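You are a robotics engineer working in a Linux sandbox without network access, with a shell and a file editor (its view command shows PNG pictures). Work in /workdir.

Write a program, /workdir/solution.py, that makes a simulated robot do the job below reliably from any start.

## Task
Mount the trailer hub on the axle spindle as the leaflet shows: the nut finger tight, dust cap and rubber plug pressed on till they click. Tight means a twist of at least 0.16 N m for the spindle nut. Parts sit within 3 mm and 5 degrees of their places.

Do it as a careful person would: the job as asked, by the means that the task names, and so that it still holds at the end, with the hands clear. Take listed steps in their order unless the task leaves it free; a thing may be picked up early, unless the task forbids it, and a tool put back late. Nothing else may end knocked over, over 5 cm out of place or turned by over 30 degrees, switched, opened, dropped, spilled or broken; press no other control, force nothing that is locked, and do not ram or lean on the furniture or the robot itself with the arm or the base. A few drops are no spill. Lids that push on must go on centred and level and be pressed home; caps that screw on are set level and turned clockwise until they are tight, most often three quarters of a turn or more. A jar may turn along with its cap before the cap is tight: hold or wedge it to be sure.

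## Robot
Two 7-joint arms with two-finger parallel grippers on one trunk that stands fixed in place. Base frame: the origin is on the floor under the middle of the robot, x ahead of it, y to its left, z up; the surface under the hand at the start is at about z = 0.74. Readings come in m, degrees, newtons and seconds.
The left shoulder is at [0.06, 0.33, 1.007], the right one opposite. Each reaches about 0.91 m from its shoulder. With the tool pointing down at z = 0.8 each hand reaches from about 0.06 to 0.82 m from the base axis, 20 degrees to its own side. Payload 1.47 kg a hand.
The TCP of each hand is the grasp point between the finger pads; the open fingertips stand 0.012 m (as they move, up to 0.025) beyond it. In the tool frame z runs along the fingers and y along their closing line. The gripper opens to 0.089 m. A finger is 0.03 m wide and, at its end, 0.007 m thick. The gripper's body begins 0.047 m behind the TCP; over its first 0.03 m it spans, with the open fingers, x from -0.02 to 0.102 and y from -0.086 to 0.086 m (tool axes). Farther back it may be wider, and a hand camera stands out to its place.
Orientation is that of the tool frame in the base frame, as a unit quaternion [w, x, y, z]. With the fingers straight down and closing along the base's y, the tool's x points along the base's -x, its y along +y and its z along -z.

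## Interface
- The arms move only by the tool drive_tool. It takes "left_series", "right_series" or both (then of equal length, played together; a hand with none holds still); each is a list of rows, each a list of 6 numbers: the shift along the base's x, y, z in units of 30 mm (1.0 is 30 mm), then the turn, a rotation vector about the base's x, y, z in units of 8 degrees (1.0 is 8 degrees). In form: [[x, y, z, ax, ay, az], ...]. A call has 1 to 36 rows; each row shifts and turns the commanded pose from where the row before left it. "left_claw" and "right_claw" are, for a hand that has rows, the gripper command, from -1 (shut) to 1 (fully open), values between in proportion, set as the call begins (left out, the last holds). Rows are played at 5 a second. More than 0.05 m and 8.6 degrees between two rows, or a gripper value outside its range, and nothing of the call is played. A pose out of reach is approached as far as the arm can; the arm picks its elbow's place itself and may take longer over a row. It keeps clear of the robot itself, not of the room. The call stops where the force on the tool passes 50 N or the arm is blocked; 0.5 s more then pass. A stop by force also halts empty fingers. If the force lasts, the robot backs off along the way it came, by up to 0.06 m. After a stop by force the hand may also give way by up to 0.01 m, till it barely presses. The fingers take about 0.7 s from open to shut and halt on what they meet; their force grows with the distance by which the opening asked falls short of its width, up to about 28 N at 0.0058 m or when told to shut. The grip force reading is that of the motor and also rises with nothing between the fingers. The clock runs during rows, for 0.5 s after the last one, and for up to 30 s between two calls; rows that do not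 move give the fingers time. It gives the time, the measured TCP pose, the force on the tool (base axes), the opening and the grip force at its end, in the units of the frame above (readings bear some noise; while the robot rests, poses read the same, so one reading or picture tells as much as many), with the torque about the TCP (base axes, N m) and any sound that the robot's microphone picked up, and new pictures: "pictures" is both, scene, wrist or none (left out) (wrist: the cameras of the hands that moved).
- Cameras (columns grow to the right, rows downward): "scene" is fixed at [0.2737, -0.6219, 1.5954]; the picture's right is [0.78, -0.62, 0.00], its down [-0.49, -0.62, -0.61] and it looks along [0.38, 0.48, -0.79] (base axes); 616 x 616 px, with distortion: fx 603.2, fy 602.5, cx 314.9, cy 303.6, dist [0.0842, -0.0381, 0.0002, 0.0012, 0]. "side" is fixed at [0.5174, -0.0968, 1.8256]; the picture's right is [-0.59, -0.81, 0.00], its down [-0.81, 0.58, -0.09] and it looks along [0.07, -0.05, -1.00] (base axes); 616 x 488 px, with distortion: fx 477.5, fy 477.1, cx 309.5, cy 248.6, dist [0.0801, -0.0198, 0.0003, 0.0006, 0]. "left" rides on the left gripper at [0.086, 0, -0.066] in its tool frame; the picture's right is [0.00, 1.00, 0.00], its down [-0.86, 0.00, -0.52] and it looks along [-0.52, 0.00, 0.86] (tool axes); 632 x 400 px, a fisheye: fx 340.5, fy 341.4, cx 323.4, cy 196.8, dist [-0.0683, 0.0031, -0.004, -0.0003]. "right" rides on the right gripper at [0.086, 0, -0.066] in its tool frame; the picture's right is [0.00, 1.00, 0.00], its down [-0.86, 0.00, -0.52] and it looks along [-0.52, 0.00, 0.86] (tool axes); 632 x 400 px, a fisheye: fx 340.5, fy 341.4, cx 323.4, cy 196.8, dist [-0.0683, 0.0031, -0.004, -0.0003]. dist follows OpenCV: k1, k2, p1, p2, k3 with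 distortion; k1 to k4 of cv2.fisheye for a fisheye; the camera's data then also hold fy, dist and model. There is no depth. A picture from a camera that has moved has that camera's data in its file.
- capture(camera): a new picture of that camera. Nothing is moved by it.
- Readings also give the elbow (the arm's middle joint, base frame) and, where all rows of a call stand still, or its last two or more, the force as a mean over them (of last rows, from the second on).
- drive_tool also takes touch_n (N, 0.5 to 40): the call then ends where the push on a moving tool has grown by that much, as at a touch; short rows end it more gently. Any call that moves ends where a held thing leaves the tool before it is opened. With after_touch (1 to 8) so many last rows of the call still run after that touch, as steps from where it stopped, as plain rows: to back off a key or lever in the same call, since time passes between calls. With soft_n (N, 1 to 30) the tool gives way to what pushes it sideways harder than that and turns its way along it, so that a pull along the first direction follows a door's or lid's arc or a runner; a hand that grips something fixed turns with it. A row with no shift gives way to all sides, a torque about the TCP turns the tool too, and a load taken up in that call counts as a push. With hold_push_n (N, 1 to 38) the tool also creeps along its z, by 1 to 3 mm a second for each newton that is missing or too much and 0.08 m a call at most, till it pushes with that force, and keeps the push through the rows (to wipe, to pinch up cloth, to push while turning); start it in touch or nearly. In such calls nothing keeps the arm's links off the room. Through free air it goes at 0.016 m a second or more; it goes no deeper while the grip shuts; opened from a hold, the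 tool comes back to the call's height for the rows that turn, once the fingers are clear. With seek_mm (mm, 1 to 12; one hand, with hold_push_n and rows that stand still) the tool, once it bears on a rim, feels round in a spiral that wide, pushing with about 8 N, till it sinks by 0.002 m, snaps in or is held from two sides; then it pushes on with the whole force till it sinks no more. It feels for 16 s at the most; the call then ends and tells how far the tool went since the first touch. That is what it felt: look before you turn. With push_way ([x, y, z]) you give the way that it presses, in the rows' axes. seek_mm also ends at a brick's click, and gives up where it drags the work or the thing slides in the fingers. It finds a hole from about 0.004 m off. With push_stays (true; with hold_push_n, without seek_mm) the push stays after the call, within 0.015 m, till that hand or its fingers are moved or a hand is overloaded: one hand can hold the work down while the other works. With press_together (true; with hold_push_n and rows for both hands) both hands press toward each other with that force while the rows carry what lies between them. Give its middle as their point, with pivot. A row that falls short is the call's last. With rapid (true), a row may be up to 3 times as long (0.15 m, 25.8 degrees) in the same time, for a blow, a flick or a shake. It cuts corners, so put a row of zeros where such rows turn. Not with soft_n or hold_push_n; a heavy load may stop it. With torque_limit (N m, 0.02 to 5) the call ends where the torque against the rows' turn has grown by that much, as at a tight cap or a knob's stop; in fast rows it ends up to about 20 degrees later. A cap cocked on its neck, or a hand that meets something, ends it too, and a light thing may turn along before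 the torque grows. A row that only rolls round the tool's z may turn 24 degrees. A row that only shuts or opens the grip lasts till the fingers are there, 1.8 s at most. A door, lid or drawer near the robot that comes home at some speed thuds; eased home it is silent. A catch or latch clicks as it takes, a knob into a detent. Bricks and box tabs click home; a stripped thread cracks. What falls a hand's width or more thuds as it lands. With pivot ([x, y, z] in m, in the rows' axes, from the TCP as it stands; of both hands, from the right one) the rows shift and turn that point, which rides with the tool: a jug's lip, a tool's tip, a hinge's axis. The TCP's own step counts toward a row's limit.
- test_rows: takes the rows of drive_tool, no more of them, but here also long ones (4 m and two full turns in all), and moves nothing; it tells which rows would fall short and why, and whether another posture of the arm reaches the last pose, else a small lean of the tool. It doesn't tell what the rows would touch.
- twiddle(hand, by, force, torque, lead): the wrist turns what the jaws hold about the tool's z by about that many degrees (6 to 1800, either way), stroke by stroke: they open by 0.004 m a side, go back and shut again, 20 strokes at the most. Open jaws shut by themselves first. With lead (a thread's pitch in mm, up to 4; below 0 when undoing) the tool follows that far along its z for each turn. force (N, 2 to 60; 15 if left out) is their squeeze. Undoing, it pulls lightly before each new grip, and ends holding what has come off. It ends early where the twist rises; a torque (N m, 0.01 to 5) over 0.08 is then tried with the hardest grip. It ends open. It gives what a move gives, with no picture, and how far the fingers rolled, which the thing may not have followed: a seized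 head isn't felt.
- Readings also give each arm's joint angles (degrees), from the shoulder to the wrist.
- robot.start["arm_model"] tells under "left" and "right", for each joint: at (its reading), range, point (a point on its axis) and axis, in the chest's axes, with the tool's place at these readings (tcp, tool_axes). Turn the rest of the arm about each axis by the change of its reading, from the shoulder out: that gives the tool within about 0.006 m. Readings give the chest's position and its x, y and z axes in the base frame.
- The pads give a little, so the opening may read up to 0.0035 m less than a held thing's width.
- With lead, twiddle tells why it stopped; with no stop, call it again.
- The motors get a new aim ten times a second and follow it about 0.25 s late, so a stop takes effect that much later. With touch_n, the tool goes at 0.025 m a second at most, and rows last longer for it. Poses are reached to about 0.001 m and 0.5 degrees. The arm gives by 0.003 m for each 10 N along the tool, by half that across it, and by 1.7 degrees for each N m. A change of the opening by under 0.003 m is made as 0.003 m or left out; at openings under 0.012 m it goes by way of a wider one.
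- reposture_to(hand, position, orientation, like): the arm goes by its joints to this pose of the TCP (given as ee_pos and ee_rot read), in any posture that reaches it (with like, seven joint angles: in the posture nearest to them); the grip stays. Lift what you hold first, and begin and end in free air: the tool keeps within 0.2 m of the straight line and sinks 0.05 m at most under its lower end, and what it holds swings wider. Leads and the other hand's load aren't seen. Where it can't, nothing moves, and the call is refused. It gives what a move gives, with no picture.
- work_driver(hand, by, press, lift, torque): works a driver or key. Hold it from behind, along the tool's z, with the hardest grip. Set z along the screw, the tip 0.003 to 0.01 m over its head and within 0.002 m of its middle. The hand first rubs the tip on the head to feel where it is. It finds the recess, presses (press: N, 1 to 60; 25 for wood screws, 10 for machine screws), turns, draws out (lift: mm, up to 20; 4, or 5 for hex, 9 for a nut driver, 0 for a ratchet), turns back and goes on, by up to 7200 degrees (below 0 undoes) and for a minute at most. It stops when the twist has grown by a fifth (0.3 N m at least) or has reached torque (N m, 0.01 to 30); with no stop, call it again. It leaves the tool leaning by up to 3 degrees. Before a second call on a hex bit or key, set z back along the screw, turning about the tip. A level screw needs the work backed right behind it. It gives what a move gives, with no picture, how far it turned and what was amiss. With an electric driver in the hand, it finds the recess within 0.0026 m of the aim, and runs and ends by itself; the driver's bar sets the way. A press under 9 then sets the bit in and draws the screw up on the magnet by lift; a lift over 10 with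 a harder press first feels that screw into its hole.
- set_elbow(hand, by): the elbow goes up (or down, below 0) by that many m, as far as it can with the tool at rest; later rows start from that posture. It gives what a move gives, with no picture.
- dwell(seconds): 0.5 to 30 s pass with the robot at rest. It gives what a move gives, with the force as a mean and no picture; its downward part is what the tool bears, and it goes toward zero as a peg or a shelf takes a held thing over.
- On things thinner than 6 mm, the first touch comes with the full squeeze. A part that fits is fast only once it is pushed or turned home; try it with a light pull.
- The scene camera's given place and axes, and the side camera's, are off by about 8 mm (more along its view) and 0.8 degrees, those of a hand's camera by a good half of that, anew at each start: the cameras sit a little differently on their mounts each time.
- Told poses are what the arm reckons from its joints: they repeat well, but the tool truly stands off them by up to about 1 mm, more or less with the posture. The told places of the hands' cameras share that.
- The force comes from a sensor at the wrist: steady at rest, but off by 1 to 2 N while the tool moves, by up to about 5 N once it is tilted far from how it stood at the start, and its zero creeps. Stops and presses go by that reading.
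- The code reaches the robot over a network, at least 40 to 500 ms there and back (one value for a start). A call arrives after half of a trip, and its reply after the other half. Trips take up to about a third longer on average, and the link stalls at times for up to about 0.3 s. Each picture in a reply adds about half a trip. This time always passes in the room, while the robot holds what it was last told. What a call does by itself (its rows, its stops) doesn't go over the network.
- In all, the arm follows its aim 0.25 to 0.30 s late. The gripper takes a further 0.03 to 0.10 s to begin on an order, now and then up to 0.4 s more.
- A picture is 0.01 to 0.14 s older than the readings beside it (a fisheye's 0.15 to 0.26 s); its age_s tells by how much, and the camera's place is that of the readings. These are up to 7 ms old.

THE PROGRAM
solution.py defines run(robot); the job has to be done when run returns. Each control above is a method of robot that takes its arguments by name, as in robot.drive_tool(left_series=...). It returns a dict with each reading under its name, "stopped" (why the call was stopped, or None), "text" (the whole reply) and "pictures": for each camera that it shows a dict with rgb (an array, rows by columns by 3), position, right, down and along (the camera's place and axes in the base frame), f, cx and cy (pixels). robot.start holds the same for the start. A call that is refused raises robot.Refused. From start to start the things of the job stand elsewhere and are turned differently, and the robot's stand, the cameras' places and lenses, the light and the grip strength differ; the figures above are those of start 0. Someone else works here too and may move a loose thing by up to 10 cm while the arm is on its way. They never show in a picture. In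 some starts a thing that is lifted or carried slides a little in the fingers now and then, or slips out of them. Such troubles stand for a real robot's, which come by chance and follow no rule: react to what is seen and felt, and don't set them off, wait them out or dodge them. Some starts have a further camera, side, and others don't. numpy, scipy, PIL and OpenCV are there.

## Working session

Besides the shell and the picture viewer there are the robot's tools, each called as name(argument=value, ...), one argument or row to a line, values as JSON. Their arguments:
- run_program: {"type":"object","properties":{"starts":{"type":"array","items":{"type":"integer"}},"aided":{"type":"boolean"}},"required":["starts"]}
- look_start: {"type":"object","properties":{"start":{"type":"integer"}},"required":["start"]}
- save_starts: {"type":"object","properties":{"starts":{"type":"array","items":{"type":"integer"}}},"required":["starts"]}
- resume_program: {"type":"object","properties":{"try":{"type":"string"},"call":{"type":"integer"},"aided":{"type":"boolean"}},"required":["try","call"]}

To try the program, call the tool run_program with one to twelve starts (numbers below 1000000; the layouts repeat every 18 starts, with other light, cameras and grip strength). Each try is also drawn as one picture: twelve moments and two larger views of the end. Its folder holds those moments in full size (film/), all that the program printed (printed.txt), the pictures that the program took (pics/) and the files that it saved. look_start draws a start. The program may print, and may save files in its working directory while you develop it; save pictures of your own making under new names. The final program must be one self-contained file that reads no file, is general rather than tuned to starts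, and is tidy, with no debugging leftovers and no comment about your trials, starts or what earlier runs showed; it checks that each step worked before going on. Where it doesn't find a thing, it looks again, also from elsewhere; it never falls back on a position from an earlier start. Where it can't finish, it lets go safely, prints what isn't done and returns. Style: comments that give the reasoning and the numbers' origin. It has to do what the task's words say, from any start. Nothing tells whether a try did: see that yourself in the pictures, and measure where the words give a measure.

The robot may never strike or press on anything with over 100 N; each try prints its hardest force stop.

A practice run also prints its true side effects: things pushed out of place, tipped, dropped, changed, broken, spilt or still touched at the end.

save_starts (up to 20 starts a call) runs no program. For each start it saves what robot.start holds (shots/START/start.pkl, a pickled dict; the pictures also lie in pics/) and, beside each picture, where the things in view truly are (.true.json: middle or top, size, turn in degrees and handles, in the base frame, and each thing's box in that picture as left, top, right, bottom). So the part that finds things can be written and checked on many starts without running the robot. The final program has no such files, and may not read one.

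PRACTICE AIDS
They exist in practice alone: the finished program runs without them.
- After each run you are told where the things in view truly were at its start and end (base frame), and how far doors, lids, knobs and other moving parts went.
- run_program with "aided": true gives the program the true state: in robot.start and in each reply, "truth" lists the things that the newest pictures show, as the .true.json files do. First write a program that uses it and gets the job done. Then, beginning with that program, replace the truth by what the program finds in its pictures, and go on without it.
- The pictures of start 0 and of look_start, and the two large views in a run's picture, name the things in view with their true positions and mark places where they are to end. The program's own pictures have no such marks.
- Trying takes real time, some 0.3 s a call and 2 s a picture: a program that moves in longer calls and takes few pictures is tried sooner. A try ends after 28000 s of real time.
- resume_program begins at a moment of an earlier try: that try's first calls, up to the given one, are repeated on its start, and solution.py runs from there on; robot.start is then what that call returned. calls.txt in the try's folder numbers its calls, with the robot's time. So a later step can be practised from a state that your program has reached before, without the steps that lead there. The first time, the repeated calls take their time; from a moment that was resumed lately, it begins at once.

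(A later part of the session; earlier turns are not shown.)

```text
truly, at the start (base frame, m): grease seal middle [0.456, -0.304, 0.744], turned 75.0 degrees; large bearing middle [0.732, 0.247, 0.748], turned 119.0 degrees; trailer hub middle [0.526, 0.159, 0.778], turned 96.0 degrees; small bearing middle [0.539, -0.085, 0.747], turned 103.0 degrees; thrust washer middle [0.526, -0.204, 0.762], turned -68.0 degrees; nut retainer middle [0.708, -0.165, 0.745], turned 6.0 degrees; spindle nut middle [0.678, 0.166, 0.747], turned -101.0 degrees; dust cap middle [0.589, -0.337, 0.76], turned 125.0 degrees; grease plug middle [0.554, 0.314, 0.746], turned 105.0 degrees; washer rest middle [0.526, -0.204, 0.75], turned -68.0 degrees
truly, at the end (base frame, m): grease seal middle [0.456, -0.304, 0.744], turned 75.0 degrees; large bearing middle [0.732, 0.247, 0.748], turned 119.0 degrees; trailer hub middle [0.526, 0.159, 0.778], turned 96.0 degrees; small bearing middle [0.539, -0.085, 0.747], turned 103.0 degrees; thrust washer middle [0.526, -0.204, 0.762], turned -68.0 degrees; nut retainer middle [0.708, -0.165, 0.745], turned 6.0 degrees; spindle nut middle [0.678, 0.166, 0.747], turned -101.0 degrees; dust cap middle [0.589, -0.337, 0.76], turned 125.0 degrees; grease plug middle [0.554, 0.314, 0.746], turned 105.0 degrees; washer rest middle [0.526, -0.204, 0.75], turned -68.0 degrees
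-01  9.8e-01 -1.6e+02 -2.5e+01] [0.38, -0.1412, 0.9797] [39.5, -37.6, -6.7, 156.3, -16.2, 37.6, 24.3] None []
right [   0.55   -0.28    0.96 -180.     12.  ] [0.55, -0.2808, 0.9603] [29.4, 15.7, -27.5, 98.4, 7.7, 79.6, -0.1] None []
right [   0.5    -0.35    0.98 -270.      0.  ] [0.4991, -0.3498, 0.9806] [28.1, -7.0, -29.4, 121.4, -3.8, 64.8, 90.5] None []
right [   0.36   -0.4     1.04 -180.      0.  ] [0.3587, -0.4004, 1.0406] [38.3, -45.2, -36.2, 134.0, -24.8, 85.6, 13.0] None []
left [ 0.42  0.2   1.   20.    0.  ] [0.4199, 0.2003, 0.9999] [-70.0, -62.0, 60.4, 125.2, 50.4, 94.8, 175.4] None []
left [ 0.5   0.25  0.98 90.    0.  ] [0.4455, 0.2172, 0.9932] [-120.7, -112.7, 30.7, 117.6, 86.4, 151.5, 175.4] None ['left hand out of reach, approached as far as the arm can: row 4 (row 4: joint 7 at its end (1 is at the shoulder); short by 0.01 m and 7.0 degrees)']
left [  0.36   0.45   0.98 170.   -25.  ] [0.4443, 0.2188, 0.9934] [-124.5, -114.5, 27.3, 118.0, 88.6, 155.3, 175.1] None ["left hand out of reach, approached as far as the arm can: row 1 (row 1: the arm would meet the robot's body; short by 0.019 m and 7.0 degrees)"]
left [  0.62   0.45   0.98 180.   -25.  ] [0.4444, 0.2187, 0.9935] [-124.5, -114.5, 27.4, 118.0, 88.6, 155.3, 175.1] None ['left hand out of reach, approached as far as the arm can: row 1 (row 1: joint 2, 7 at its end (1 is at the shoulder); short by 0.037 m and 1.0 degrees)']
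left [ 6.2e-01  1.2e-01  9.8e-01  1.7e+02 -2.5e+01] [0.4444, 0.2187, 0.9935] [-124.5, -114.5, 27.4, 118.0, 88.6, 155.3, 175.1] None ['left hand out of reach, approached as far as the arm can: row 1 (row 1: joint 2, 7 at its end (1 is at the shoulder); short by 0.037 m and 1.0 degrees)']
left [ 3.8e-01  1.4e-01  9.8e-01  1.6e+02 -2.5e+01] [0.2458, 0.2355, 0.993] [-97.0, -115.2, 25.4, 143.3, 44.7, 146.5, 146.4] None ["left hand out of reach, approached as far as the arm can: row 6 (row 6: the arm would meet the robot's body; short by 0.007 m and 0.0 degrees)"]
left [  0.55   0.28   0.96 180.    12.  ] [0.4152, 0.3756, 0.9734] [-133.6, -97.8, 56.6, 96.5, 50.4, 142.2, 157.6] None []
left [  0.5    0.35   0.98 270.     0.  ] [0.3959, 0.4022, 0.9811] [-146.6, -99.3, 50.7, 101.2, 55.5, 154.3, 175.1] None ["left hand out of reach, approached as far as the arm can: row 5 (row 5: the arm would meet the robot's body; short by 0.004 m and 4.0 degrees)"]
left [  0.36   0.4    1.04 180.     0.  ] [0.2558, 0.452, 1.041] [-104.0, -100.5, 45.4, 141.3, 32.8, 102.8, 97.4] None []

start 112: the program ran to its end; ended at 58 s after 19 calls; force stops 0; side effects: none; picture: runs/011_start112/film.png
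truly, at the start (base frame, m): grease seal middle [0.625, -0.317, 0.744], turned -78.0 degrees; large bearing middle [0.487, -0.084, 0.748], turned -178.0 degrees; trailer hub middle [0.685, 0.177, 0.778], turned 169.0 degrees; small bearing middle [0.712, -0.228, 0.747], turned -153.0 degrees; thrust washer middle [0.538, -0.2, 0.762], turned -109.0 degrees; nut retainer middle [0.401, -0.05, 0.745], turned -56.0 degrees; spindle nut middle [0.5, 0.295, 0.747], turned -80.0 degrees; dust cap middle [0.418, -0.224, 0.76], turned -74.0 degrees; grease plug middle [0.508, 0.236, 0.746], turned 13.0 degrees; washer rest middle [0.538, -0.2, 0.75], turned -109.0 degrees
truly, at the end (base frame, m): grease seal middle [0.625, -0.317, 0.744], turned -78.0 degrees; large bearing middle [0.487, -0.084, 0.748], turned -178.0 degrees; trailer hub middle [0.685, 0.177, 0.778], turned 169.0 degrees; small bearing middle [0.712, -0.228, 0.747], turned -153.0 degrees; thrust washer middle [0.538, -0.2, 0.762], turned -109.0 degrees; nut retainer middle [0.401, -0.05, 0.745], turned -56.0 degrees; spindle nut middle [0.5, 0.295, 0.747], turned -80.0 degrees; dust cap middle [0.418, -0.224, 0.76], turned -74.0 degrees; grease plug middle [0.508, 0.236, 0.746], turned 13.0 degrees; washer rest middle [0.538, -0.2, 0.75], turned -109.0 degrees
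left [0.36 0.4  1.06 0.   0.  ] [0.3596, 0.3994, 1.0593] [49.1, -50.1, -40.0, 130.0, -29.6, 92.2, -160.5] None []
right [  0.42  -0.2    1.   -20.     0.  ] [0.4203, -0.1999, 0.9999] [49.4, -20.0, -26.0, 129.5, -9.5, 69.0, -131.6] None []
right [  0.5   -0.25   0.98 -90.     0.  ] [0.4999, -0.2505, 0.9805] [37.9, -5.2, -26.8, 119.8, -2.5, 64.9, -77.7] None []
right [   0.36   -0.45    0.98 -170.    -25.  ] [0.3601, -0.4499, 0.9801] [-1.3, -52.3, -27.4, 160.1, -11.1, 47.4, -26.9] None []
right [   0.62   -0.45    0.98 -180.    -25.  ] [0.6202, -0.4497, 0.9804] [17.2, 4.7, -31.2, 118.8, 15.3, 33.6, -24.5] None []
right [ 6.2e-01 -1.2e-01  9.8e-01 -1.7e+02 -2.5e+01] [0.6204, -0.12, 0.9803] [35.1, 8.9, -14.0, 113.3, -5.1, 33.8, 15.5] None []
right [ 3.8e-01 -1.4e-01  9.8e-01 -1.6e+02 -2.5e+01] [0.3797, -0.1404, 0.9801] [41.1, -37.8, -8.2, 156.2, -17.4, 37.9, 25.2] None []
right [   0.55   -0.28    0.96 -180.     12.  ] [0.5497, -0.2801, 0.9604] [31.2, 16.1, -29.6, 98.3, 8.3, 79.8, -0.4] None []
right [   0.5    -0.35    0.98 -270.      0.  ] [0.4997, -0.3496, 0.9809] [30.1, -7.1, -31.3, 121.3, -4.2, 64.8, 90.7] None []
right [   0.36   -0.4     1.04 -180.      0.  ] [0.359, -0.3997, 1.0405] [39.8, -46.0, -37.0, 133.9, -25.6, 86.0, 14.2] None []
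left [ 0.42  0.2   1.   20.    0.  ] [0.4195, 0.1994, 0.9998] [59.4, -22.3, -34.6, 129.4, -13.1, 69.7, -128.6] None []
left [ 0.5   0.25  0.98 90.    0.  ] [0.4997, 0.2506, 0.9801] [47.3, -5.8, -35.8, 119.9, -3.6, 64.9, -77.0] None []
left [  0.36   0.45   0.98 170.   -25.  ] [0.3598, 0.45, 0.9797] [4.3, -54.7, -32.6, 159.8, -17.9, 48.7, -21.8] None []
left [  0.62   0.45   0.98 180.   -25.  ] [0.6201, 0.4508, 0.9801] [28.0, 5.7, -42.4, 118.4, 17.2, 34.2, -25.7] None []
left [ 6.2e-01  1.2e-01  9.8e-01  1.7e+02 -2.5e+01] [0.6198, 0.1202, 0.9801] [49.9, 9.8, -29.4, 113.3, -0.8, 33.9, 12.7] None []
left [ 3.8e-01  1.4e-01  9.8e-01  1.6e+02 -2.5e+01] [0.3796, 0.1412, 0.9796] [50.3, -39.0, -17.0, 155.7, -26.7, 40.1, 32.0] None []
left [  0.55   0.28   0.96 180.    12.  ] [0.5495, 0.2806, 0.9597] [42.2, 18.5, -42.7, 98.3, 12.6, 80.4, -3.9] None []
left [  0.5    0.35   0.98 270.     0.  ] [0.4988, 0.3497, 0.9806] [49.2, -9.5, -49.2, 121.2, -7.8, 65.4, 93.8] None []
left [  0.36   0.4    1.04 180.     0.  ] [0.3586, 0.4004, 1.0403] [50.7, -52.2, -42.0, 132.9, -32.1, 90.9, 21.3] None []

start 113: the program ran to its end; ended at 62 s after 19 calls; force stops 0; side effects: none; picture: runs/011_start113/film.png
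truly, at the start (base frame, m): grease seal middle [0.445, -0.435, 0.744], turned -138.0 degrees; large bearing middle [0.444, 0.071, 0.748], turned 151.0 degrees; trailer hub middle [0.604, 0.121, 0.778], turned -128.0 degrees; small bearing middle [0.635, -0.234, 0.747], turned -20.0 degrees; thrust washer middle [0.586, -0.355, 0.762], turned -104.0 degrees; nut retainer middle [0.465, -0.539, 0.745], turned 152.0 degrees; spindle nut middle [0.438, 0.31, 0.747], turned 27.0 degrees; dust cap middle [0.439, -0.254, 0.76], turned 34.0 degrees; grease plug middle [0.608, -0.013, 0.746], turned 58.0 degrees; washer rest middle [0.586, -0.355, 0.75], turned -104.0 degrees
truly, at the end (base frame, m): grease seal middle [0.445, -0.435, 0.744], turned -138.0 degrees; large bearing middle [0.444, 0.071, 0.748], turned 151.0 degrees; trailer hub middle [0.604, 0.121, 0.778], turned -128.0 degrees; small bearing middle [0.635, -0.234, 0.747], turned -20.0 degrees; thrust washer middle [0.586, -0.355, 0.762], turned -104.0 degrees; nut retainer middle [0.465, -0.539, 0.745], turned 152.0 degrees; spindle nut middle [0.438, 0.31, 0.747], turned 27.0 degrees; dust cap middle [0.439, -0.254, 0.76], turned 34.0 degrees; grease plug middle [0.608, -0.013, 0.746], turned 58.0 degrees; washer rest middle [0.586, -0.355, 0.75], turned -104.0 degrees
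left [0.36 0.4  1.06 0.   0.  ] [0.3602, 0.4004, 1.0598] [37.8, -44.0, -34.8, 130.6, -23.3, 87.9, -167.9] None []
right [  0.42  -0.2    1.   -20.     0.  ] [0.4199, -0.1999, 0.9998] [75.5, -28.2, -47.3, 128.9, -21.3, 72.2, -121.5] None []
right [  0.5   -0.25   0.98 -90.     0.  ] [0.5, -0.2508, 0.9804] [65.5, -7.7, -53.0, 119.6, -6.8, 65.4, -74.0] None []
right [   0.36   -0.45    0.98 -170.    -25.  ] [0.3605, -0.4502, 0.9801] [10.7, -58.1, -37.8, 159.2, -26.0, 50.9, -15.0] None []
right [   0.62   -0.45    0.98 -180.    -25.  ] [0.621, -0.4502, 0.9803] [45.4, 8.8, -60.7, 117.8, 22.8, 35.7, -29.2] None []
right [ 6.2e-01 -1.2e-01  9.8e-01 -1.7e+02 -2.5e+01] [0.6203, -0.1199, 0.98] [69.0, 13.2, -49.9, 113.0, 8.8, 34.5, 6.1] None []
right [ 3.8e-01 -1.4e-01  9.8e-01 -1.6e+02 -2.5e+01] [0.3798, -0.1406, 0.98] [66.2, -42.7, -30.6, 153.9, -40.5, 46.4, 42.5] None []
right [   0.55   -0.28    0.96 -180.     12.  ] [0.5503, -0.28, 0.9608] [57.2, 26.9, -63.4, 97.1, 22.6, 83.7, -11.0] None []
right [   0.5    -0.35    0.98 -270.      0.  ] [0.4991, -0.3497, 0.9807] [90.5, 33.3, -106.4, 119.5, 33.4, 74.0, 60.9] None []
right [   0.36   -0.4     1.04 -180.      0.  ] [0.3592, -0.4002, 1.0408] [126.1, 40.6, -150.4, 134.6, 18.9, 82.5, -32.9] None []
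left [ 0.42  0.2   1.   20.    0.  ] [0.4203, 0.2002, 0.9994] [45.8, -19.6, -23.1, 129.7, -8.1, 68.6, -133.2] None []
left [ 0.5   0.25  0.98 90.    0.  ] [0.501, 0.2511, 0.9802] [34.6, -4.9, -23.7, 119.7, -2.1, 64.9, -78.2] None []
left [  0.36   0.45   0.98 170.   -25.  ] [0.3603, 0.451, 0.9794] [-2.9, -51.3, -26.1, 160.0, -8.8, 47.1, -29.0] None []
left [  0.62   0.45   0.98 180.   -25.  ] [0.6207, 0.4505, 0.98] [14.3, 4.7, -28.1, 118.8, 13.9, 33.3, -23.4] None []
left [ 6.2e-01  1.2e-01  9.8e-01  1.7e+02 -2.5e+01] [0.62, 0.1209, 0.9805] [32.3, 8.6, -11.1, 113.5, -5.9, 33.7, 15.7] None []
left [ 3.8e-01  1.4e-01  9.8e-01  1.6e+02 -2.5e+01] [0.3801, 0.1411, 0.9795] [38.5, -37.6, -5.7, 156.4, -15.4, 37.4, 23.6] None []
left [  0.55   0.28   0.96 180.    12.  ] [0.5501, 0.2811, 0.9595] [28.3, 15.9, -26.3, 98.1, 7.7, 79.9, 0.0] None []
left [  0.5    0.35   0.98 270.     0.  ] [0.4997, 0.3508, 0.9803] [26.8, -7.0, -28.3, 121.5, -3.6, 64.5, 90.4] None []
left [  0.36   0.4    1.04 180.     0.  ] [0.3593, 0.4012, 1.0405] [37.1, -44.7, -35.5, 134.1, -24.3, 85.0, 12.1] None []

start 114: the program ran to its end; ended at 54 s after 19 calls; force stops 0; side effects: none; picture: runs/011_start114/film.png
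truly, at the start (base frame, m): grease seal middle [0.573, -0.379, 0.744], turned -168.0 degrees; large bearing middle [0.462, 0.308, 0.748], turned -103.0 degrees; trailer hub middle [0.452, 0.003, 0.778], turned -109.0 degrees; small bearing middle [0.677, -0.34, 0.747], turned 50.0 degrees; thrust washer middle [0.691, -0.168, 0.762], turned -86.0 degrees; nut retainer middle [0.579, -0.264, 0.745], turned -109.0 degrees; spindle nut middle [0.417, 0.133, 0.747], turned 89.0 degrees; dust cap middle [0.497, -0.469, 0.76], turned -39.0 degrees; grease plug middle [0.577, 0.237, 0.746], turned -179.0 degrees; washer rest middle [0.691, -0.168, 0.75], turned -86.0 degrees
truly, at the end (base frame, m): grease seal middle [0.573, -0.379, 0.744], turned -168.0 degrees; large bearing middle [0.462, 0.308, 0.748], turned -103.0 degrees; trailer hub middle [0.452, 0.003, 0.778], turned -109.0 degrees; small bearing middle [0.677, -0.34, 0.747], turned 50.0 degrees; thrust washer middle [0.691, -0.168, 0.762], turned -86.0 degrees; nut retainer middle [0.579, -0.264, 0.745], turned -109.0 degrees; spindle nut middle [0.417, 0.133, 0.747], turned 89.0 degrees; dust cap middle [0.497, -0.469, 0.76], turned -39.0 degrees; grease plug middle [0.577, 0.237, 0.746], turned -179.0 degrees
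left [0.36 0.4  1.06 0.   0.  ] [0.3603, 0.4005, 1.0596] [51.2, -51.3, -41.0, 129.6, -30.8, 93.2, -159.2] None []
right [  0.42  -0.2    1.   -20.     0.  ] [0.4199, -0.2005, 0.9996] [91.3, -39.0, -57.0, 127.7, -32.6, 78.2, -111.3] None []
right [  0.5   -0.25   0.98 -90.     0.  ] [0.5004, -0.2507, 0.9805] [87.0, -16.6, -70.8, 119.6, -17.0, 66.8, -66.2] None []
right [   0.36   -0.45    0.98 -170.    -25.  ] [0.3603, -0.4501, 0.9799] [17.0, -62.8, -42.7, 158.6, -34.0, 54.3, -9.2] None []
right [   0.62   -0.45    0.98 -180.    -25.  ] [0.6203, -0.4507, 0.9803] [96.8, -12.5, -107.7, 118.9, -11.2, 33.1, -5.8] None []
right [ 6.2e-01 -1.2e-01  9.8e-01 -1.7e+02 -2.5e+01] [0.6206, -0.1206, 0.9806] [143.2, -18.3, -116.7, 111.6, -34.6, 39.6, 35.1] None []
right [ 3.8e-01 -1.4e-01  9.8e-01 -1.6e+02 -2.5e+01] [0.3805, -0.1409, 0.9801] [161.8, 53.5, -133.9, 153.0, 47.0, 50.6, -23.2] None []
right [   0.55   -0.28    0.96 -180.     12.  ] [0.5504, -0.2807, 0.9607] [132.3, -27.7, -115.2, 97.3, -21.4, 83.2, 22.0] None []
right [   0.5    -0.35    0.98 -270.      0.  ] [0.4992, -0.3503, 0.9805] [110.0, 14.2, -117.4, 121.1, 13.8, 66.2, 76.3] None []
right [   0.36   -0.4     1.04 -180.      0.  ] [0.3589, -0.4002, 1.0408] [134.2, 38.3, -155.9, 135.1, 14.9, 80.7, -28.8] None []
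left [ 0.42  0.2   1.   20.    0.  ] [0.4195, 0.2003, 0.9993] [62.0, -23.1, -36.7, 129.5, -14.5, 69.9, -127.2] None []
left [ 0.5   0.25  0.98 90.    0.  ] [0.5003, 0.2508, 0.98] [51.8, -6.1, -40.1, 119.9, -4.3, 64.9, -76.5] None []
left [  0.36   0.45   0.98 170.   -25.  ] [0.3605, 0.4503, 0.9802] [4.6, -54.9, -32.8, 159.9, -18.7, 48.5, -21.3] None []
left [  0.62   0.45   0.98 180.   -25.  ] [0.6203, 0.4508, 0.9796] [30.7, 5.9, -45.1, 118.6, 17.8, 34.0, -26.2] None []
left [ 6.2e-01  1.2e-01  9.8e-01  1.7e+02 -2.5e+01] [0.6201, 0.1204, 0.9803] [53.4, 10.1, -33.2, 113.5, 0.7, 33.6, 11.6] None []
left [ 3.8e-01  1.4e-01  9.8e-01  1.6e+02 -2.5e+01] [0.3799, 0.1413, 0.9801] [52.4, -39.3, -19.0, 155.4, -28.7, 40.8, 33.4] None []
left [  0.55   0.28   0.96 180.    12.  ] [0.5503, 0.2805, 0.9603] [46.3, 20.1, -48.0, 97.9, 14.6, 81.1, -5.3] None []
left [  0.5    0.35   0.98 270.     0.  ] [0.4992, 0.3501, 0.9806] [53.1, -10.2, -52.7, 121.2, -9.0, 65.4, 94.7] None []
left [  0.36   0.4    1.04 180.     0.  ] [0.3586, 0.4008, 1.0411] [52.8, -53.9, -42.9, 132.6, -33.3, 92.2, 22.7] None []

start 115: the program ran to its end; ended at 56 s after 19 calls; force stops 0; side effects: none; picture: runs/011_start115/film.png
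truly, at the start (base frame, m): grease seal middle [0.533, -0.299, 0.744], turned -104.0 degrees; large bearing middle [0.544, 0.108, 0.748], turned -17.0 degrees; trailer hub middle [0.692, 0.03, 0.778], turned -128.0 degrees; small bearing middle [0.523, -0.041, 0.747], turned -74.0 degrees; thrust washer middle [0.651, -0.253, 0.762], turned -91.0 degrees; nut retainer middle [0.605, -0.425, 0.745], turned 13.0 degrees; spindle nut middle [0.637, 0.281, 0.747], turned -125.0 degrees; dust cap middle [0.756, -0.252, 0.76], turned -154.0 degrees; grease plug middle [0.654, 0.156, 0.746], turned -7.0 degrees
truly, at the end (base frame, m): grease seal middle [0.533, -0.299, 0.744], turned -104.0 degrees; large bearing middle [0.544, 0.108, 0.748], turned -17.0 degrees; trailer hub middle [0.692, 0.03, 0.778], turned -128.0 degrees; small bearing middle [0.523, -0.041, 0.747], turned -74.0 degrees; thrust washer middle [0.651, -0.253, 0.762], turned -91.0 degrees; nut retainer middle [0.605, -0.425, 0.745], turned 13.0 degrees; spindle nut middle [0.637, 0.281, 0.747], turned -125.0 degrees; dust cap middle [0.756, -0.252, 0.76], turned -154.0 degrees; grease plug middle [0.654, 0.156, 0.746], turned -7.0 degrees; washer rest middle [0.651, -0.253, 0.75], turned -91.0 degrees
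left [0.36 0.4  1.06 0.   0.  ] [0.3597, 0.4002, 1.0604] [48.2, -49.6, -39.6, 129.9, -29.1, 91.9, -161.1] None []
right [  0.42  -0.2    1.   -20.     0.  ] [0.4202, -0.2001, 0.9998] [49.5, -20.0, -26.2, 129.3, -9.3, 69.1, -131.8] None []
right [  0.5   -0.25   0.98 -90.     0.  ] [0.5002, -0.2507, 0.981] [38.0, -5.3, -26.8, 119.9, -2.9, 64.8, -77.2] None []
right [   0.36   -0.45    0.98 -170.    -25.  ] [0.3601, -0.4509, 0.98] [-1.2, -52.1, -27.7, 160.0, -10.9, 47.3, -27.2] None []
right [   0.62   -0.45    0.98 -180.    -25.  ] [0.6203, -0.4503, 0.9807] [17.0, 4.6, -30.9, 118.9, 14.1, 33.3, -23.2] None []
right [ 6.2e-01 -1.2e-01  9.8e-01 -1.7e+02 -2.5e+01] [0.62, -0.1204, 0.9803] [34.7, 8.7, -13.7, 113.6, -5.0, 33.5, 15.6] None []
right [ 3.8e-01 -1.4e-01  9.8e-01 -1.6e+02 -2.5e+01] [0.3798, -0.141, 0.9803] [41.2, -37.8, -8.3, 156.2, -17.9, 38.0, 25.6] None []
right [   0.55   -0.28    0.96 -180.     12.  ] [0.55, -0.2805, 0.9605] [31.5, 16.3, -29.9, 98.1, 8.4, 79.9, -0.6] None []
right [   0.5    -0.35    0.98 -270.      0.  ] [0.4995, -0.3503, 0.9814] [30.5, -7.2, -31.6, 121.2, -4.4, 65.0, 91.0] None []
right [   0.36   -0.4     1.04 -180.      0.  ] [0.3593, -0.3999, 1.0406] [40.0, -45.9, -36.9, 133.8, -25.9, 86.1, 14.5] None []
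left [ 0.42  0.2   1.   20.    0.  ] [0.4203, 0.2004, 1.0001] [58.3, -21.9, -33.8, 129.2, -12.6, 69.8, -129.2] None []
left [ 0.5   0.25  0.98 90.    0.  ] [0.4999, 0.2508, 0.9806] [46.2, -5.8, -34.8, 119.9, -3.5, 64.9, -77.0] None []
left [  0.36   0.45   0.98 170.   -25.  ] [0.3601, 0.4508, 0.9804] [3.5, -54.2, -31.8, 159.7, -17.0, 48.5, -22.6] None []
left [  0.62   0.45   0.98 180.   -25.  ] [0.6203, 0.451, 0.9807] [26.1, 5.5, -40.5, 118.3, 16.4, 34.4, -25.2] None []
left [ 6.2e-01  1.2e-01  9.8e-01  1.7e+02 -2.5e+01] [0.6199, 0.1206, 0.9805] [49.6, 9.7, -29.1, 113.5, -0.9, 33.7, 12.6] None []
left [ 3.8e-01  1.4e-01  9.8e-01  1.6e+02 -2.5e+01] [0.3797, 0.141, 0.9804] [49.4, -38.7, -16.1, 155.6, -25.6, 39.9, 31.2] None []
left [  0.55   0.28   0.96 180.    12.  ] [0.5495, 0.2808, 0.9606] [41.1, 18.3, -41.4, 98.0, 12.1, 80.6, -3.6] None []
left [  0.5    0.35   0.98 270.     0.  ] [0.4996, 0.3506, 0.9816] [46.6, -9.3, -46.9, 121.4, -7.2, 64.9, 93.0] None []
left [  0.36   0.4    1.04 180.     0.  ] [0.3587, 0.4007, 1.041] [49.2, -51.7, -41.5, 133.1, -31.3, 90.1, 20.3] None []

start 116: the program ran to its end; ended at 54 s after 19 calls; force stops 0; side effects: none; picture: runs/011_start116/film.png
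truly, at the start (base frame, m): grease seal middle [0.507, -0.142, 0.744], turned -142.0 degrees; large bearing middle [0.749, 0.367, 0.748], turned -140.0 degrees; trailer hub middle [0.683, 0.193, 0.778], turned 12.0 degrees; small bearing middle [0.632, -0.133, 0.747], turned 47.0 degrees; thrust washer middle [0.583, -0.257, 0.762], turned -55.0 degrees; nut retainer middle [0.589, -0.434, 0.745], turned -97.0 degrees; spindle nut middle [0.55, 0.221, 0.747], turned 84.0 degrees; dust cap middle [0.463, -0.301, 0.76], turned -30.0 degrees; grease plug middle [0.569, 0.093, 0.746], turned 23.0 degrees
truly, at the end (base frame, m): grease seal middle [0.507, -0.142, 0.744], turned -142.0 degrees; large bearing middle [0.749, 0.367, 0.748], turned -140.0 degrees; trailer hub middle [0.683, 0.193, 0.778], turned 12.0 degrees; small bearing middle [0.632, -0.133, 0.747], turned 47.0 degrees; thrust washer middle [0.583, -0.257, 0.762], turned -55.0 degrees; nut retainer middle [0.589, -0.434, 0.745], turned -97.0 degrees; spindle nut middle [0.55, 0.221, 0.747], turned 84.0 degrees; dust cap middle [0.463, -0.301, 0.76], turned -30.0 degrees; grease plug middle [0.569, 0.093, 0.746], turned 23.0 degrees; washer rest middle [0.583, -0.257, 0.75], turned -55.0 degrees
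left [0.36 0.4  1.06 0.   0.  ] [0.3594, 0.3999, 1.0598] [54.9, -54.0, -42.1, 129.4, -33.0, 95.2, -156.5] None []
right [  0.42  -0.2    1.   -20.     0.  ] [0.4204, -0.1999, 0.9996] [51.8, -20.3, -28.1, 129.3, -10.3, 69.2, -131.3] None []
right [  0.5   -0.25   0.98 -90.     0.  ] [0.5003, -0.2502, 0.9802] [40.2, -5.0, -29.1, 119.6, -2.5, 65.1, -77.8] None []
right [   0.36   -0.45    0.98 -170.    -25.  ] [0.3606, -0.4504, 0.9802] [-0.2, -52.4, -28.5, 159.9, -12.2, 47.5, -26.1] None []
right [   0.62   -0.45    0.98 -180.    -25.  ] [0.6205, -0.4499, 0.9797] [19.4, 4.8, -33.3, 119.0, 15.0, 33.1, -24.3] None []
right [ 6.2e-01 -1.2e-01  9.8e-01 -1.7e+02 -2.5e+01] [0.6206, -0.1195, 0.9798] [43.0, 9.3, -22.2, 113.4, -2.7, 33.5, 13.7] None []
right [ 3.8e-01 -1.4e-01  9.8e-01 -1.6e+02 -2.5e+01] [0.3807, -0.1412, 0.9795] [43.1, -37.9, -10.5, 156.1, -19.4, 38.1, 26.3] None []
right [   0.55   -0.28    0.96 -180.     12.  ] [0.5501, -0.2803, 0.9603] [35.2, 17.0, -34.4, 98.1, 10.0, 80.1, -2.0] None []
right [   0.5    -0.35    0.98 -270.      0.  ] [0.4998, -0.35, 0.981] [34.9, -7.6, -35.8, 121.3, -5.1, 64.9, 91.6] None []
right [   0.36   -0.4     1.04 -180.      0.  ] [0.3594, -0.4003, 1.0409] [43.2, -47.8, -38.8, 133.6, -27.6, 87.3, 16.1] None []
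left [ 0.42  0.2   1.   20.    0.  ] [0.4194, 0.2002, 0.9998] [68.3, -25.1, -41.7, 129.3, -17.6, 70.9, -124.7] None []
left [ 0.5   0.25  0.98 90.    0.  ] [0.4997, 0.2509, 0.9798] [56.1, -6.5, -44.1, 119.9, -5.1, 65.0, -75.8] None []
left [  0.36   0.45   0.98 170.   -25.  ] [0.3595, 0.4501, 0.9801] [7.6, -56.6, -35.5, 159.5, -22.1, 49.9, -18.7] None []
left [  0.62   0.45   0.98 180.   -25.  ] [0.6197, 0.4506, 0.98] [35.8, 6.2, -50.3, 118.8, 18.6, 33.9, -26.9] None []
left [ 6.2e-01  1.2e-01  9.8e-01  1.7e+02 -2.5e+01] [0.6196, 0.1197, 0.9803] [59.9, 10.9, -39.9, 113.6, 3.4, 33.5, 9.5] None []
left [ 3.8e-01  1.4e-01  9.8e-01  1.6e+02 -2.5e+01] [0.3795, 0.1409, 0.9796] [57.7, -40.4, -23.7, 154.9, -33.2, 42.6, 37.1] None []
left [  0.55   0.28   0.96 180.    12.  ] [0.5497, 0.2809, 0.96] [51.7, 22.4, -55.1, 98.0, 17.9, 81.7, -7.9] None []
left [  0.5    0.35   0.98 270.     0.  ] [0.4987, 0.3503, 0.9804] [60.8, -12.9, -59.4, 121.3, -12.1, 65.7, 97.2] None []
left [  0.36   0.4    1.04 180.     0.  ] [0.3588, 0.4004, 1.0404] [57.3, -57.6, -44.3, 132.4, -36.3, 94.7, 26.3] None []

start 117: the program ran to its end; ended at 59 s after 19 calls; force stops 0; side effects: none; picture: runs/011_start117/film.png
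truly, at the start (base frame, m): grease seal middle [0.308, -0.331, 0.744], turned 42.0 degrees; large bearing middle [0.38, 0.283, 0.748], turned 167.0 degrees; trailer hub middle [0.581, 0.334, 0.778], turned -34.0 degrees; small bearing middle [0.475, 0.054, 0.747], turned 48.0 degrees; thrust washer middle [0.414, -0.298, 0.762], turned -104.0 degrees; nut retainer middle [0.449, -0.2, 0.745], turned -54.0 degrees; spindle nut middle [0.616, 0.009, 0.747], turned 101.0 degrees; dust cap middle [0.314, -0.074, 0.76], turned 142.0 degrees; grease plug middle [0.33, 0.02, 0.746], turned 90.0 degrees; washer rest middle [0.414, -0.298, 0.75], turned -104.0 degrees
truly, at the end (base frame, m): grease seal middle [0.308, -0.331, 0.744], turned 42.0 degrees; large bearing middle [0.38, 0.283, 0.748], turned 167.0 degrees; trailer hub middle [0.581, 0.334, 0.778], turned -34.0 degrees; small bearing middle [0.475, 0.054, 0.747], turned 48.0 degrees; thrust washer middle [0.414, -0.298, 0.762], turned -104.0 degrees; nut retainer middle [0.449, -0.2, 0.745], turned -54.0 degrees; spindle nut middle [0.616, 0.009, 0.747], turned 101.0 degrees; dust cap middle [0.314, -0.074, 0.76], turned 142.0 degrees; grease plug middle [0.33, 0.02, 0.746], turned 90.0 degrees; washer rest middle [0.414, -0.298, 0.75], turned -104.0 degrees
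left [0.36 0.4  1.06 0.   0.  ] [0.3595, 0.4, 1.0601] [39.4, -44.8, -35.5, 130.6, -24.1, 88.5, -166.8] None []
right [  0.42  -0.2    1.   -20.     0.  ] [0.42, -0.2007, 1.0003] [57.9, -21.9, -33.3, 129.3, -12.8, 69.7, -129.1] None []
right [  0.5   -0.25   0.98 -90.     0.  ] [0.5002, -0.2507, 0.98] [45.9, -5.4, -34.6, 119.6, -3.2, 65.2, -77.3] None []
right [   0.36   -0.45    0.98 -170.    -25.  ] [0.3601, -0.4506, 0.9799] [3.3, -54.2, -31.8, 159.8, -16.8, 48.3, -22.8] None []
right [   0.62   -0.45    0.98 -180.    -25.  ] [0.6199, -0.4508, 0.9802] [26.3, 5.5, -40.7, 118.4, 16.9, 34.4, -25.6] None []
right [ 6.2e-01 -1.2e-01  9.8e-01 -1.7e+02 -2.5e+01] [0.6195, -0.1199, 0.9808] [49.0, 9.6, -28.5, 113.4, -0.6, 33.8, 12.4] None []
right [ 3.8e-01 -1.4e-01  9.8e-01 -1.6e+02 -2.5e+01] [0.3801, -0.141, 0.98] [49.0, -38.4, -15.8, 155.4, -24.9, 40.1, 30.5] None []
right [   0.55   -0.28    0.96 -180.     12.  ] [0.5497, -0.2805, 0.9605] [40.6, 18.3, -40.9, 97.9, 12.1, 80.8, -3.4] None []
right [   0.5    -0.35    0.98 -270.      0.  ] [0.4988, -0.3503, 0.9806] [45.8, -9.3, -46.0, 121.6, -7.2, 64.9, 93.1] None []
right [   0.36   -0.4     1.04 -180.      0.  ] [0.3586, -0.4003, 1.0406] [48.7, -51.5, -41.4, 133.2, -30.8, 89.9, 20.0] None []
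left [ 0.42  0.2   1.   20.    0.  ] [0.4194, 0.2, 0.9997] [47.6, -20.0, -24.5, 129.7, -8.6, 68.8, -132.4] None []
left [ 0.5   0.25  0.98 90.    0.  ] [0.4997, 0.2502, 0.9805] [36.2, -5.1, -25.1, 119.8, -2.4, 65.0, -77.8] None []
left [  0.36   0.45   0.98 170.   -25.  ] [0.3605, 0.4506, 0.9801] [-2.2, -51.7, -26.6, 160.0, -9.8, 47.3, -27.9] None []
left [  0.62   0.45   0.98 180.   -25.  ] [0.6203, 0.4505, 0.98] [15.4, 4.9, -29.4, 118.5, 14.6, 33.9, -24.1] None []
left [ 6.2e-01  1.2e-01  9.8e-01  1.7e+02 -2.5e+01] [0.6199, 0.1201, 0.9801] [33.6, 8.8, -12.4, 113.3, -5.7, 33.9, 16.1] None []
left [ 3.8e-01  1.4e-01  9.8e-01  1.6e+02 -2.5e+01] [0.3796, 0.1413, 0.9799] [39.4, -37.7, -6.8, 156.2, -15.6, 37.7, 23.6] None []
left [  0.55   0.28   0.96 180.    12.  ] [0.5496, 0.2808, 0.9609] [29.0, 15.9, -27.1, 98.1, 7.7, 80.0, -0.4] None []
left [  0.5    0.35   0.98 270.     0.  ] [0.4987, 0.3501, 0.9809] [27.6, -7.1, -29.0, 121.5, -3.7, 64.8, 90.4] None []
left [  0.36   0.4    1.04 180.     0.  ] [0.3585, 0.4004, 1.0407] [38.2, -45.3, -36.0, 134.1, -24.8, 85.6, 13.1] None []

start 118: the program ran to its end; ended at 62 s after 19 calls; force stops 0; side effects: none; picture: runs/011_start118/film.png
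truly, at the start (base frame, m): grease seal middle [0.792, -0.439, 0.744], turned 32.0 degrees; large bearing middle [0.507, 0.197, 0.748], turned -173.0 degrees; trailer hub middle [0.509, -0.138, 0.778], turned 96.0 degrees; small bearing middle [0.461, -0.314, 0.747], turned -83.0 degrees; thrust washer middle [0.663, -0.201, 0.762], turned -81.0 degrees; nut retainer middle [0.618, -0.292, 0.745], turned 37.0 degrees; spindle nut middle [0.513, 0.304, 0.747], turned -158.0 degrees; dust cap middle [0.509, -0.466, 0.76], turned -6.0 degrees; grease plug middle [0.491, 0.404, 0.746], turned -86.0 degrees
truly, at the end (base frame, m): grease seal middle [0.792, -0.439, 0.744], turned 32.0 degrees; large bearing middle [0.507, 0.197, 0.748], turned -173.0 degrees; trailer hub middle [0.509, -0.138, 0.778], turned 96.0 degrees; small bearing middle [0.461, -0.314, 0.747], turned -83.0 degrees; thrust washer middle [0.663, -0.201, 0.762], turned -81.0 degrees; nut retainer middle [0.618, -0.292, 0.745], turned 37.0 degrees; spindle nut middle [0.513, 0.304, 0.747], turned -158.0 degrees; dust cap middle [0.509, -0.466, 0.76], turned -6.0 degrees; grease plug middle [0.491, 0.404, 0.746], turned -86.0 degrees
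left [0.36 0.4  1.06 0.   0.  ] [0.3594, 0.4003, 1.0596] [39.8, -45.0, -35.7, 130.6, -24.4, 88.6, -166.6] None []
right [  0.42  -0.2    1.   -20.     0.  ] [0.4203, -0.2001, 0.9997] [54.0, -21.2, -30.1, 129.7, -11.2, 69.0, -130.3] None []
right [  0.5   -0.25   0.98 -90.     0.  ] [0.5003, -0.2506, 0.9797] [42.2, -5.4, -31.0, 119.9, -3.1, 64.8, -77.3] None []
right [   0.36   -0.45    0.98 -170.    -25.  ] [0.3603, -0.4504, 0.9808] [1.1, -53.1, -29.7, 159.8, -13.7, 47.9, -25.1] None []
right [   0.62   -0.45    0.98 -180.    -25.  ] [0.6205, -0.4505, 0.98] [21.2, 5.1, -35.3, 118.6, 15.6, 33.8, -24.4] None []
right [ 6.2e-01 -1.2e-01  9.8e-01 -1.7e+02 -2.5e+01] [0.6199, -0.1202, 0.9799] [44.0, 9.3, -23.3, 113.5, -2.4, 33.6, 13.7] None []
right [ 3.8e-01 -1.4e-01  9.8e-01 -1.6e+02 -2.5e+01] [0.3801, -0.1409, 0.9796] [45.5, -37.9, -12.4, 155.7, -22.0, 39.1, 28.8] None []
right [   0.55   -0.28    0.96 -180.     12.  ] [0.55, -0.2801, 0.9607] [36.5, 17.2, -35.8, 98.0, 10.3, 80.3, -1.8] None []
right [   0.5    -0.35    0.98 -270.      0.  ] [0.4998, -0.35, 0.9813] [40.7, -8.2, -41.4, 121.2, -5.8, 65.0, 92.1] None []
right [   0.36   -0.4     1.04 -180.      0.  ] [0.3592, -0.4008, 1.0409] [44.3, -48.2, -39.3, 133.4, -28.2, 87.9, 17.0] None []
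left [ 0.42  0.2   1.   20.    0.  ] [0.4203, 0.2004, 0.9995] [48.1, -19.7, -25.0, 129.4, -8.8, 69.1, -132.3] None []
left [ 0.5   0.25  0.98 90.    0.  ] [0.5008, 0.251, 0.9799] [36.7, -4.9, -25.9, 119.7, -2.1, 64.9, -78.3] None []
left [  0.36   0.45   0.98 170.   -25.  ] [0.3605, 0.4508, 0.98] [-1.8, -51.8, -27.1, 159.9, -10.3, 47.3, -27.9] None []
left [  0.62   0.45   0.98 180.   -25.  ] [0.6205, 0.4504, 0.9801] [16.2, 4.9, -30.3, 118.5, 14.9, 33.9, -24.3] None []
left [ 6.2e-01  1.2e-01  9.8e-01  1.7e+02 -2.5e+01] [0.6199, 0.1203, 0.9801] [34.5, 8.7, -13.4, 113.7, -5.8, 33.4, 15.9] None []
left [ 3.8e-01  1.4e-01  9.8e-01  1.6e+02 -2.5e+01] [0.3805, 0.1412, 0.9798] [40.7, -37.7, -8.2, 156.2, -16.9, 37.7, 24.1] None []
left [  0.55   0.28   0.96 180.    12.  ] [0.5506, 0.2811, 0.9602] [30.6, 16.3, -29.1, 98.0, 8.4, 79.9, -0.7] None []
left [  0.5    0.35   0.98 270.     0.  ] [0.4997, 0.3504, 0.9806] [29.6, -7.2, -30.8, 121.5, -4.2, 64.6, 90.8] None []
left [  0.36   0.4    1.04 180.     0.  ] [0.3593, 0.401, 1.0408] [39.1, -45.3, -36.8, 133.7, -25.1, 85.9, 13.2] None []

start 119: the program ran to its end; ended at 55 s after 19 calls; force stops 0; side effects: none; picture: runs/011_start119/film.png
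truly, at the start (base frame, m): grease seal middle [0.693, -0.182, 0.744], turned -16.0 degrees; large bearing middle [0.566, 0.352, 0.748], turned -165.0 degrees; trailer hub middle [0.477, 0.201, 0.778], turned 90.0 degrees; small bearing middle [0.614, -0.349, 0.747], turned 132.0 degrees; thrust washer middle [0.537, -0.157, 0.762], turned -85.0 degrees; nut retainer middle [0.615, -0.091, 0.745], turned -84.0 degrees; spindle nut middle [0.521, -0.072, 0.747], turned 166.0 degrees; dust cap middle [0.408, -0.184, 0.76], turned 117.0 degrees; grease plug middle [0.497, 0.085, 0.746], turned -134.0 degrees; washer rest middle [0.537, -0.157, 0.75], turned -85.0 degrees
truly, at the end (base frame, m): grease seal middle [0.693, -0.182, 0.744], turned -16.0 degrees; large bearing middle [0.566, 0.352, 0.748], turned -165.0 degrees; trailer hub middle [0.477, 0.201, 0.778], turned 90.0 degrees; small bearing middle [0.614, -0.349, 0.747], turned 132.0 degrees; thrust washer middle [0.537, -0.157, 0.762], turned -85.0 degrees; nut retainer middle [0.615, -0.091, 0.745], turned -84.0 degrees; spindle nut middle [0.521, -0.072, 0.747], turned 166.0 degrees; dust cap middle [0.408, -0.184, 0.76], turned 117.0 degrees; grease plug middle [0.497, 0.085, 0.746], turned -134.0 degrees; washer rest middle [0.537, -0.157, 0.75], turned -85.0 degrees
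left [0.36 0.4  1.06 0.   0.  ] [0.3591, 0.3999, 1.0591] [41.9, -46.3, -36.7, 130.7, -25.6, 89.3, -165.0] None []
right [  0.42  -0.2    1.   -20.     0.  ] [0.4195, -0.2006, 0.9997] [54.5, -21.0, -30.5, 129.4, -11.4, 69.4, -130.4] None []
right [  0.5   -0.25   0.98 -90.     0.  ] [0.4999, -0.2505, 0.9805] [42.7, -5.5, -31.4, 119.9, -3.0, 64.8, -77.4] None []
right [   0.36   -0.45    0.98 -170.    -25.  ] [0.3602, -0.4505, 0.9803] [1.1, -53.2, -29.7, 159.9, -14.0, 47.8, -25.0] None []
right [   0.62   -0.45    0.98 -180.    -25.  ] [0.6201, -0.4509, 0.9804] [21.7, 5.0, -35.9, 118.8, 16.0, 33.7, -25.1] None []
right [ 6.2e-01 -1.2e-01  9.8e-01 -1.7e+02 -2.5e+01] [0.6193, -0.1202, 0.9805] [45.4, 9.2, -24.7, 113.6, -2.3, 33.5, 13.4] None []
right [ 3.8e-01 -1.4e-01  9.8e-01 -1.6e+02 -2.5e+01] [0.3803, -0.1409, 0.9795] [45.9, -38.1, -13.0, 155.9, -22.4, 39.0, 28.8] None []
right [   0.55   -0.28    0.96 -180.     12.  ] [0.55, -0.2806, 0.9608] [37.1, 17.2, -36.6, 98.3, 10.5, 80.1, -2.4] None []
right [   0.5    -0.35    0.98 -270.      0.  ] [0.4993, -0.35, 0.9813] [42.2, -8.5, -42.7, 121.3, -6.2, 65.0, 92.3] None []
right [   0.36   -0.4     1.04 -180.      0.  ] [0.3585, -0.4002, 1.0409] [45.4, -49.4, -39.8, 133.5, -28.9, 88.3, 17.9] None []
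left [ 0.42  0.2   1.   20.    0.  ] [0.4194, 0.2, 0.9998] [52.1, -20.7, -28.3, 129.6, -10.4, 69.2, -131.1] None []
left [ 0.5   0.25  0.98 90.    0.  ] [0.4994, 0.2507, 0.9795] [40.4, -5.3, -29.1, 119.9, -2.9, 64.9, -77.3] None []
left [  0.36   0.45   0.98 170.   -25.  ] [0.3599, 0.4506, 0.9799] [-0.1, -52.6, -28.6, 160.0, -12.5, 47.7, -26.0] None []
left [  0.62   0.45   0.98 180.   -25.  ] [0.6196, 0.4507, 0.9804] [19.3, 4.8, -33.3, 118.8, 14.7, 33.7, -23.7] None []
left [ 6.2e-01  1.2e-01  9.8e-01  1.7e+02 -2.5e+01] [0.6195, 0.1202, 0.9799] [37.0, 8.9, -15.9, 113.4, -4.8, 33.9, 15.5] None []
left [ 3.8e-01  1.4e-01  9.8e-01  1.6e+02 -2.5e+01] [0.3793, 0.1411, 0.9792] [43.7, -38.0, -10.6, 156.1, -20.4, 38.6, 27.5] None []
left [  0.55   0.28   0.96 180.    12.  ] [0.5494, 0.2805, 0.9599] [34.6, 16.8, -33.6, 98.1, 9.6, 80.2, -1.5] None []
left [  0.5    0.35   0.98 270.     0.  ] [0.4989, 0.3504, 0.9803] [34.0, -7.7, -35.0, 121.7, -5.0, 64.6, 91.6] None []
left [  0.36   0.4    1.04 180.     0.  ] [0.3587, 0.4008, 1.0405] [42.4, -47.4, -38.5, 133.6, -27.1, 87.1, 15.5] None []
```

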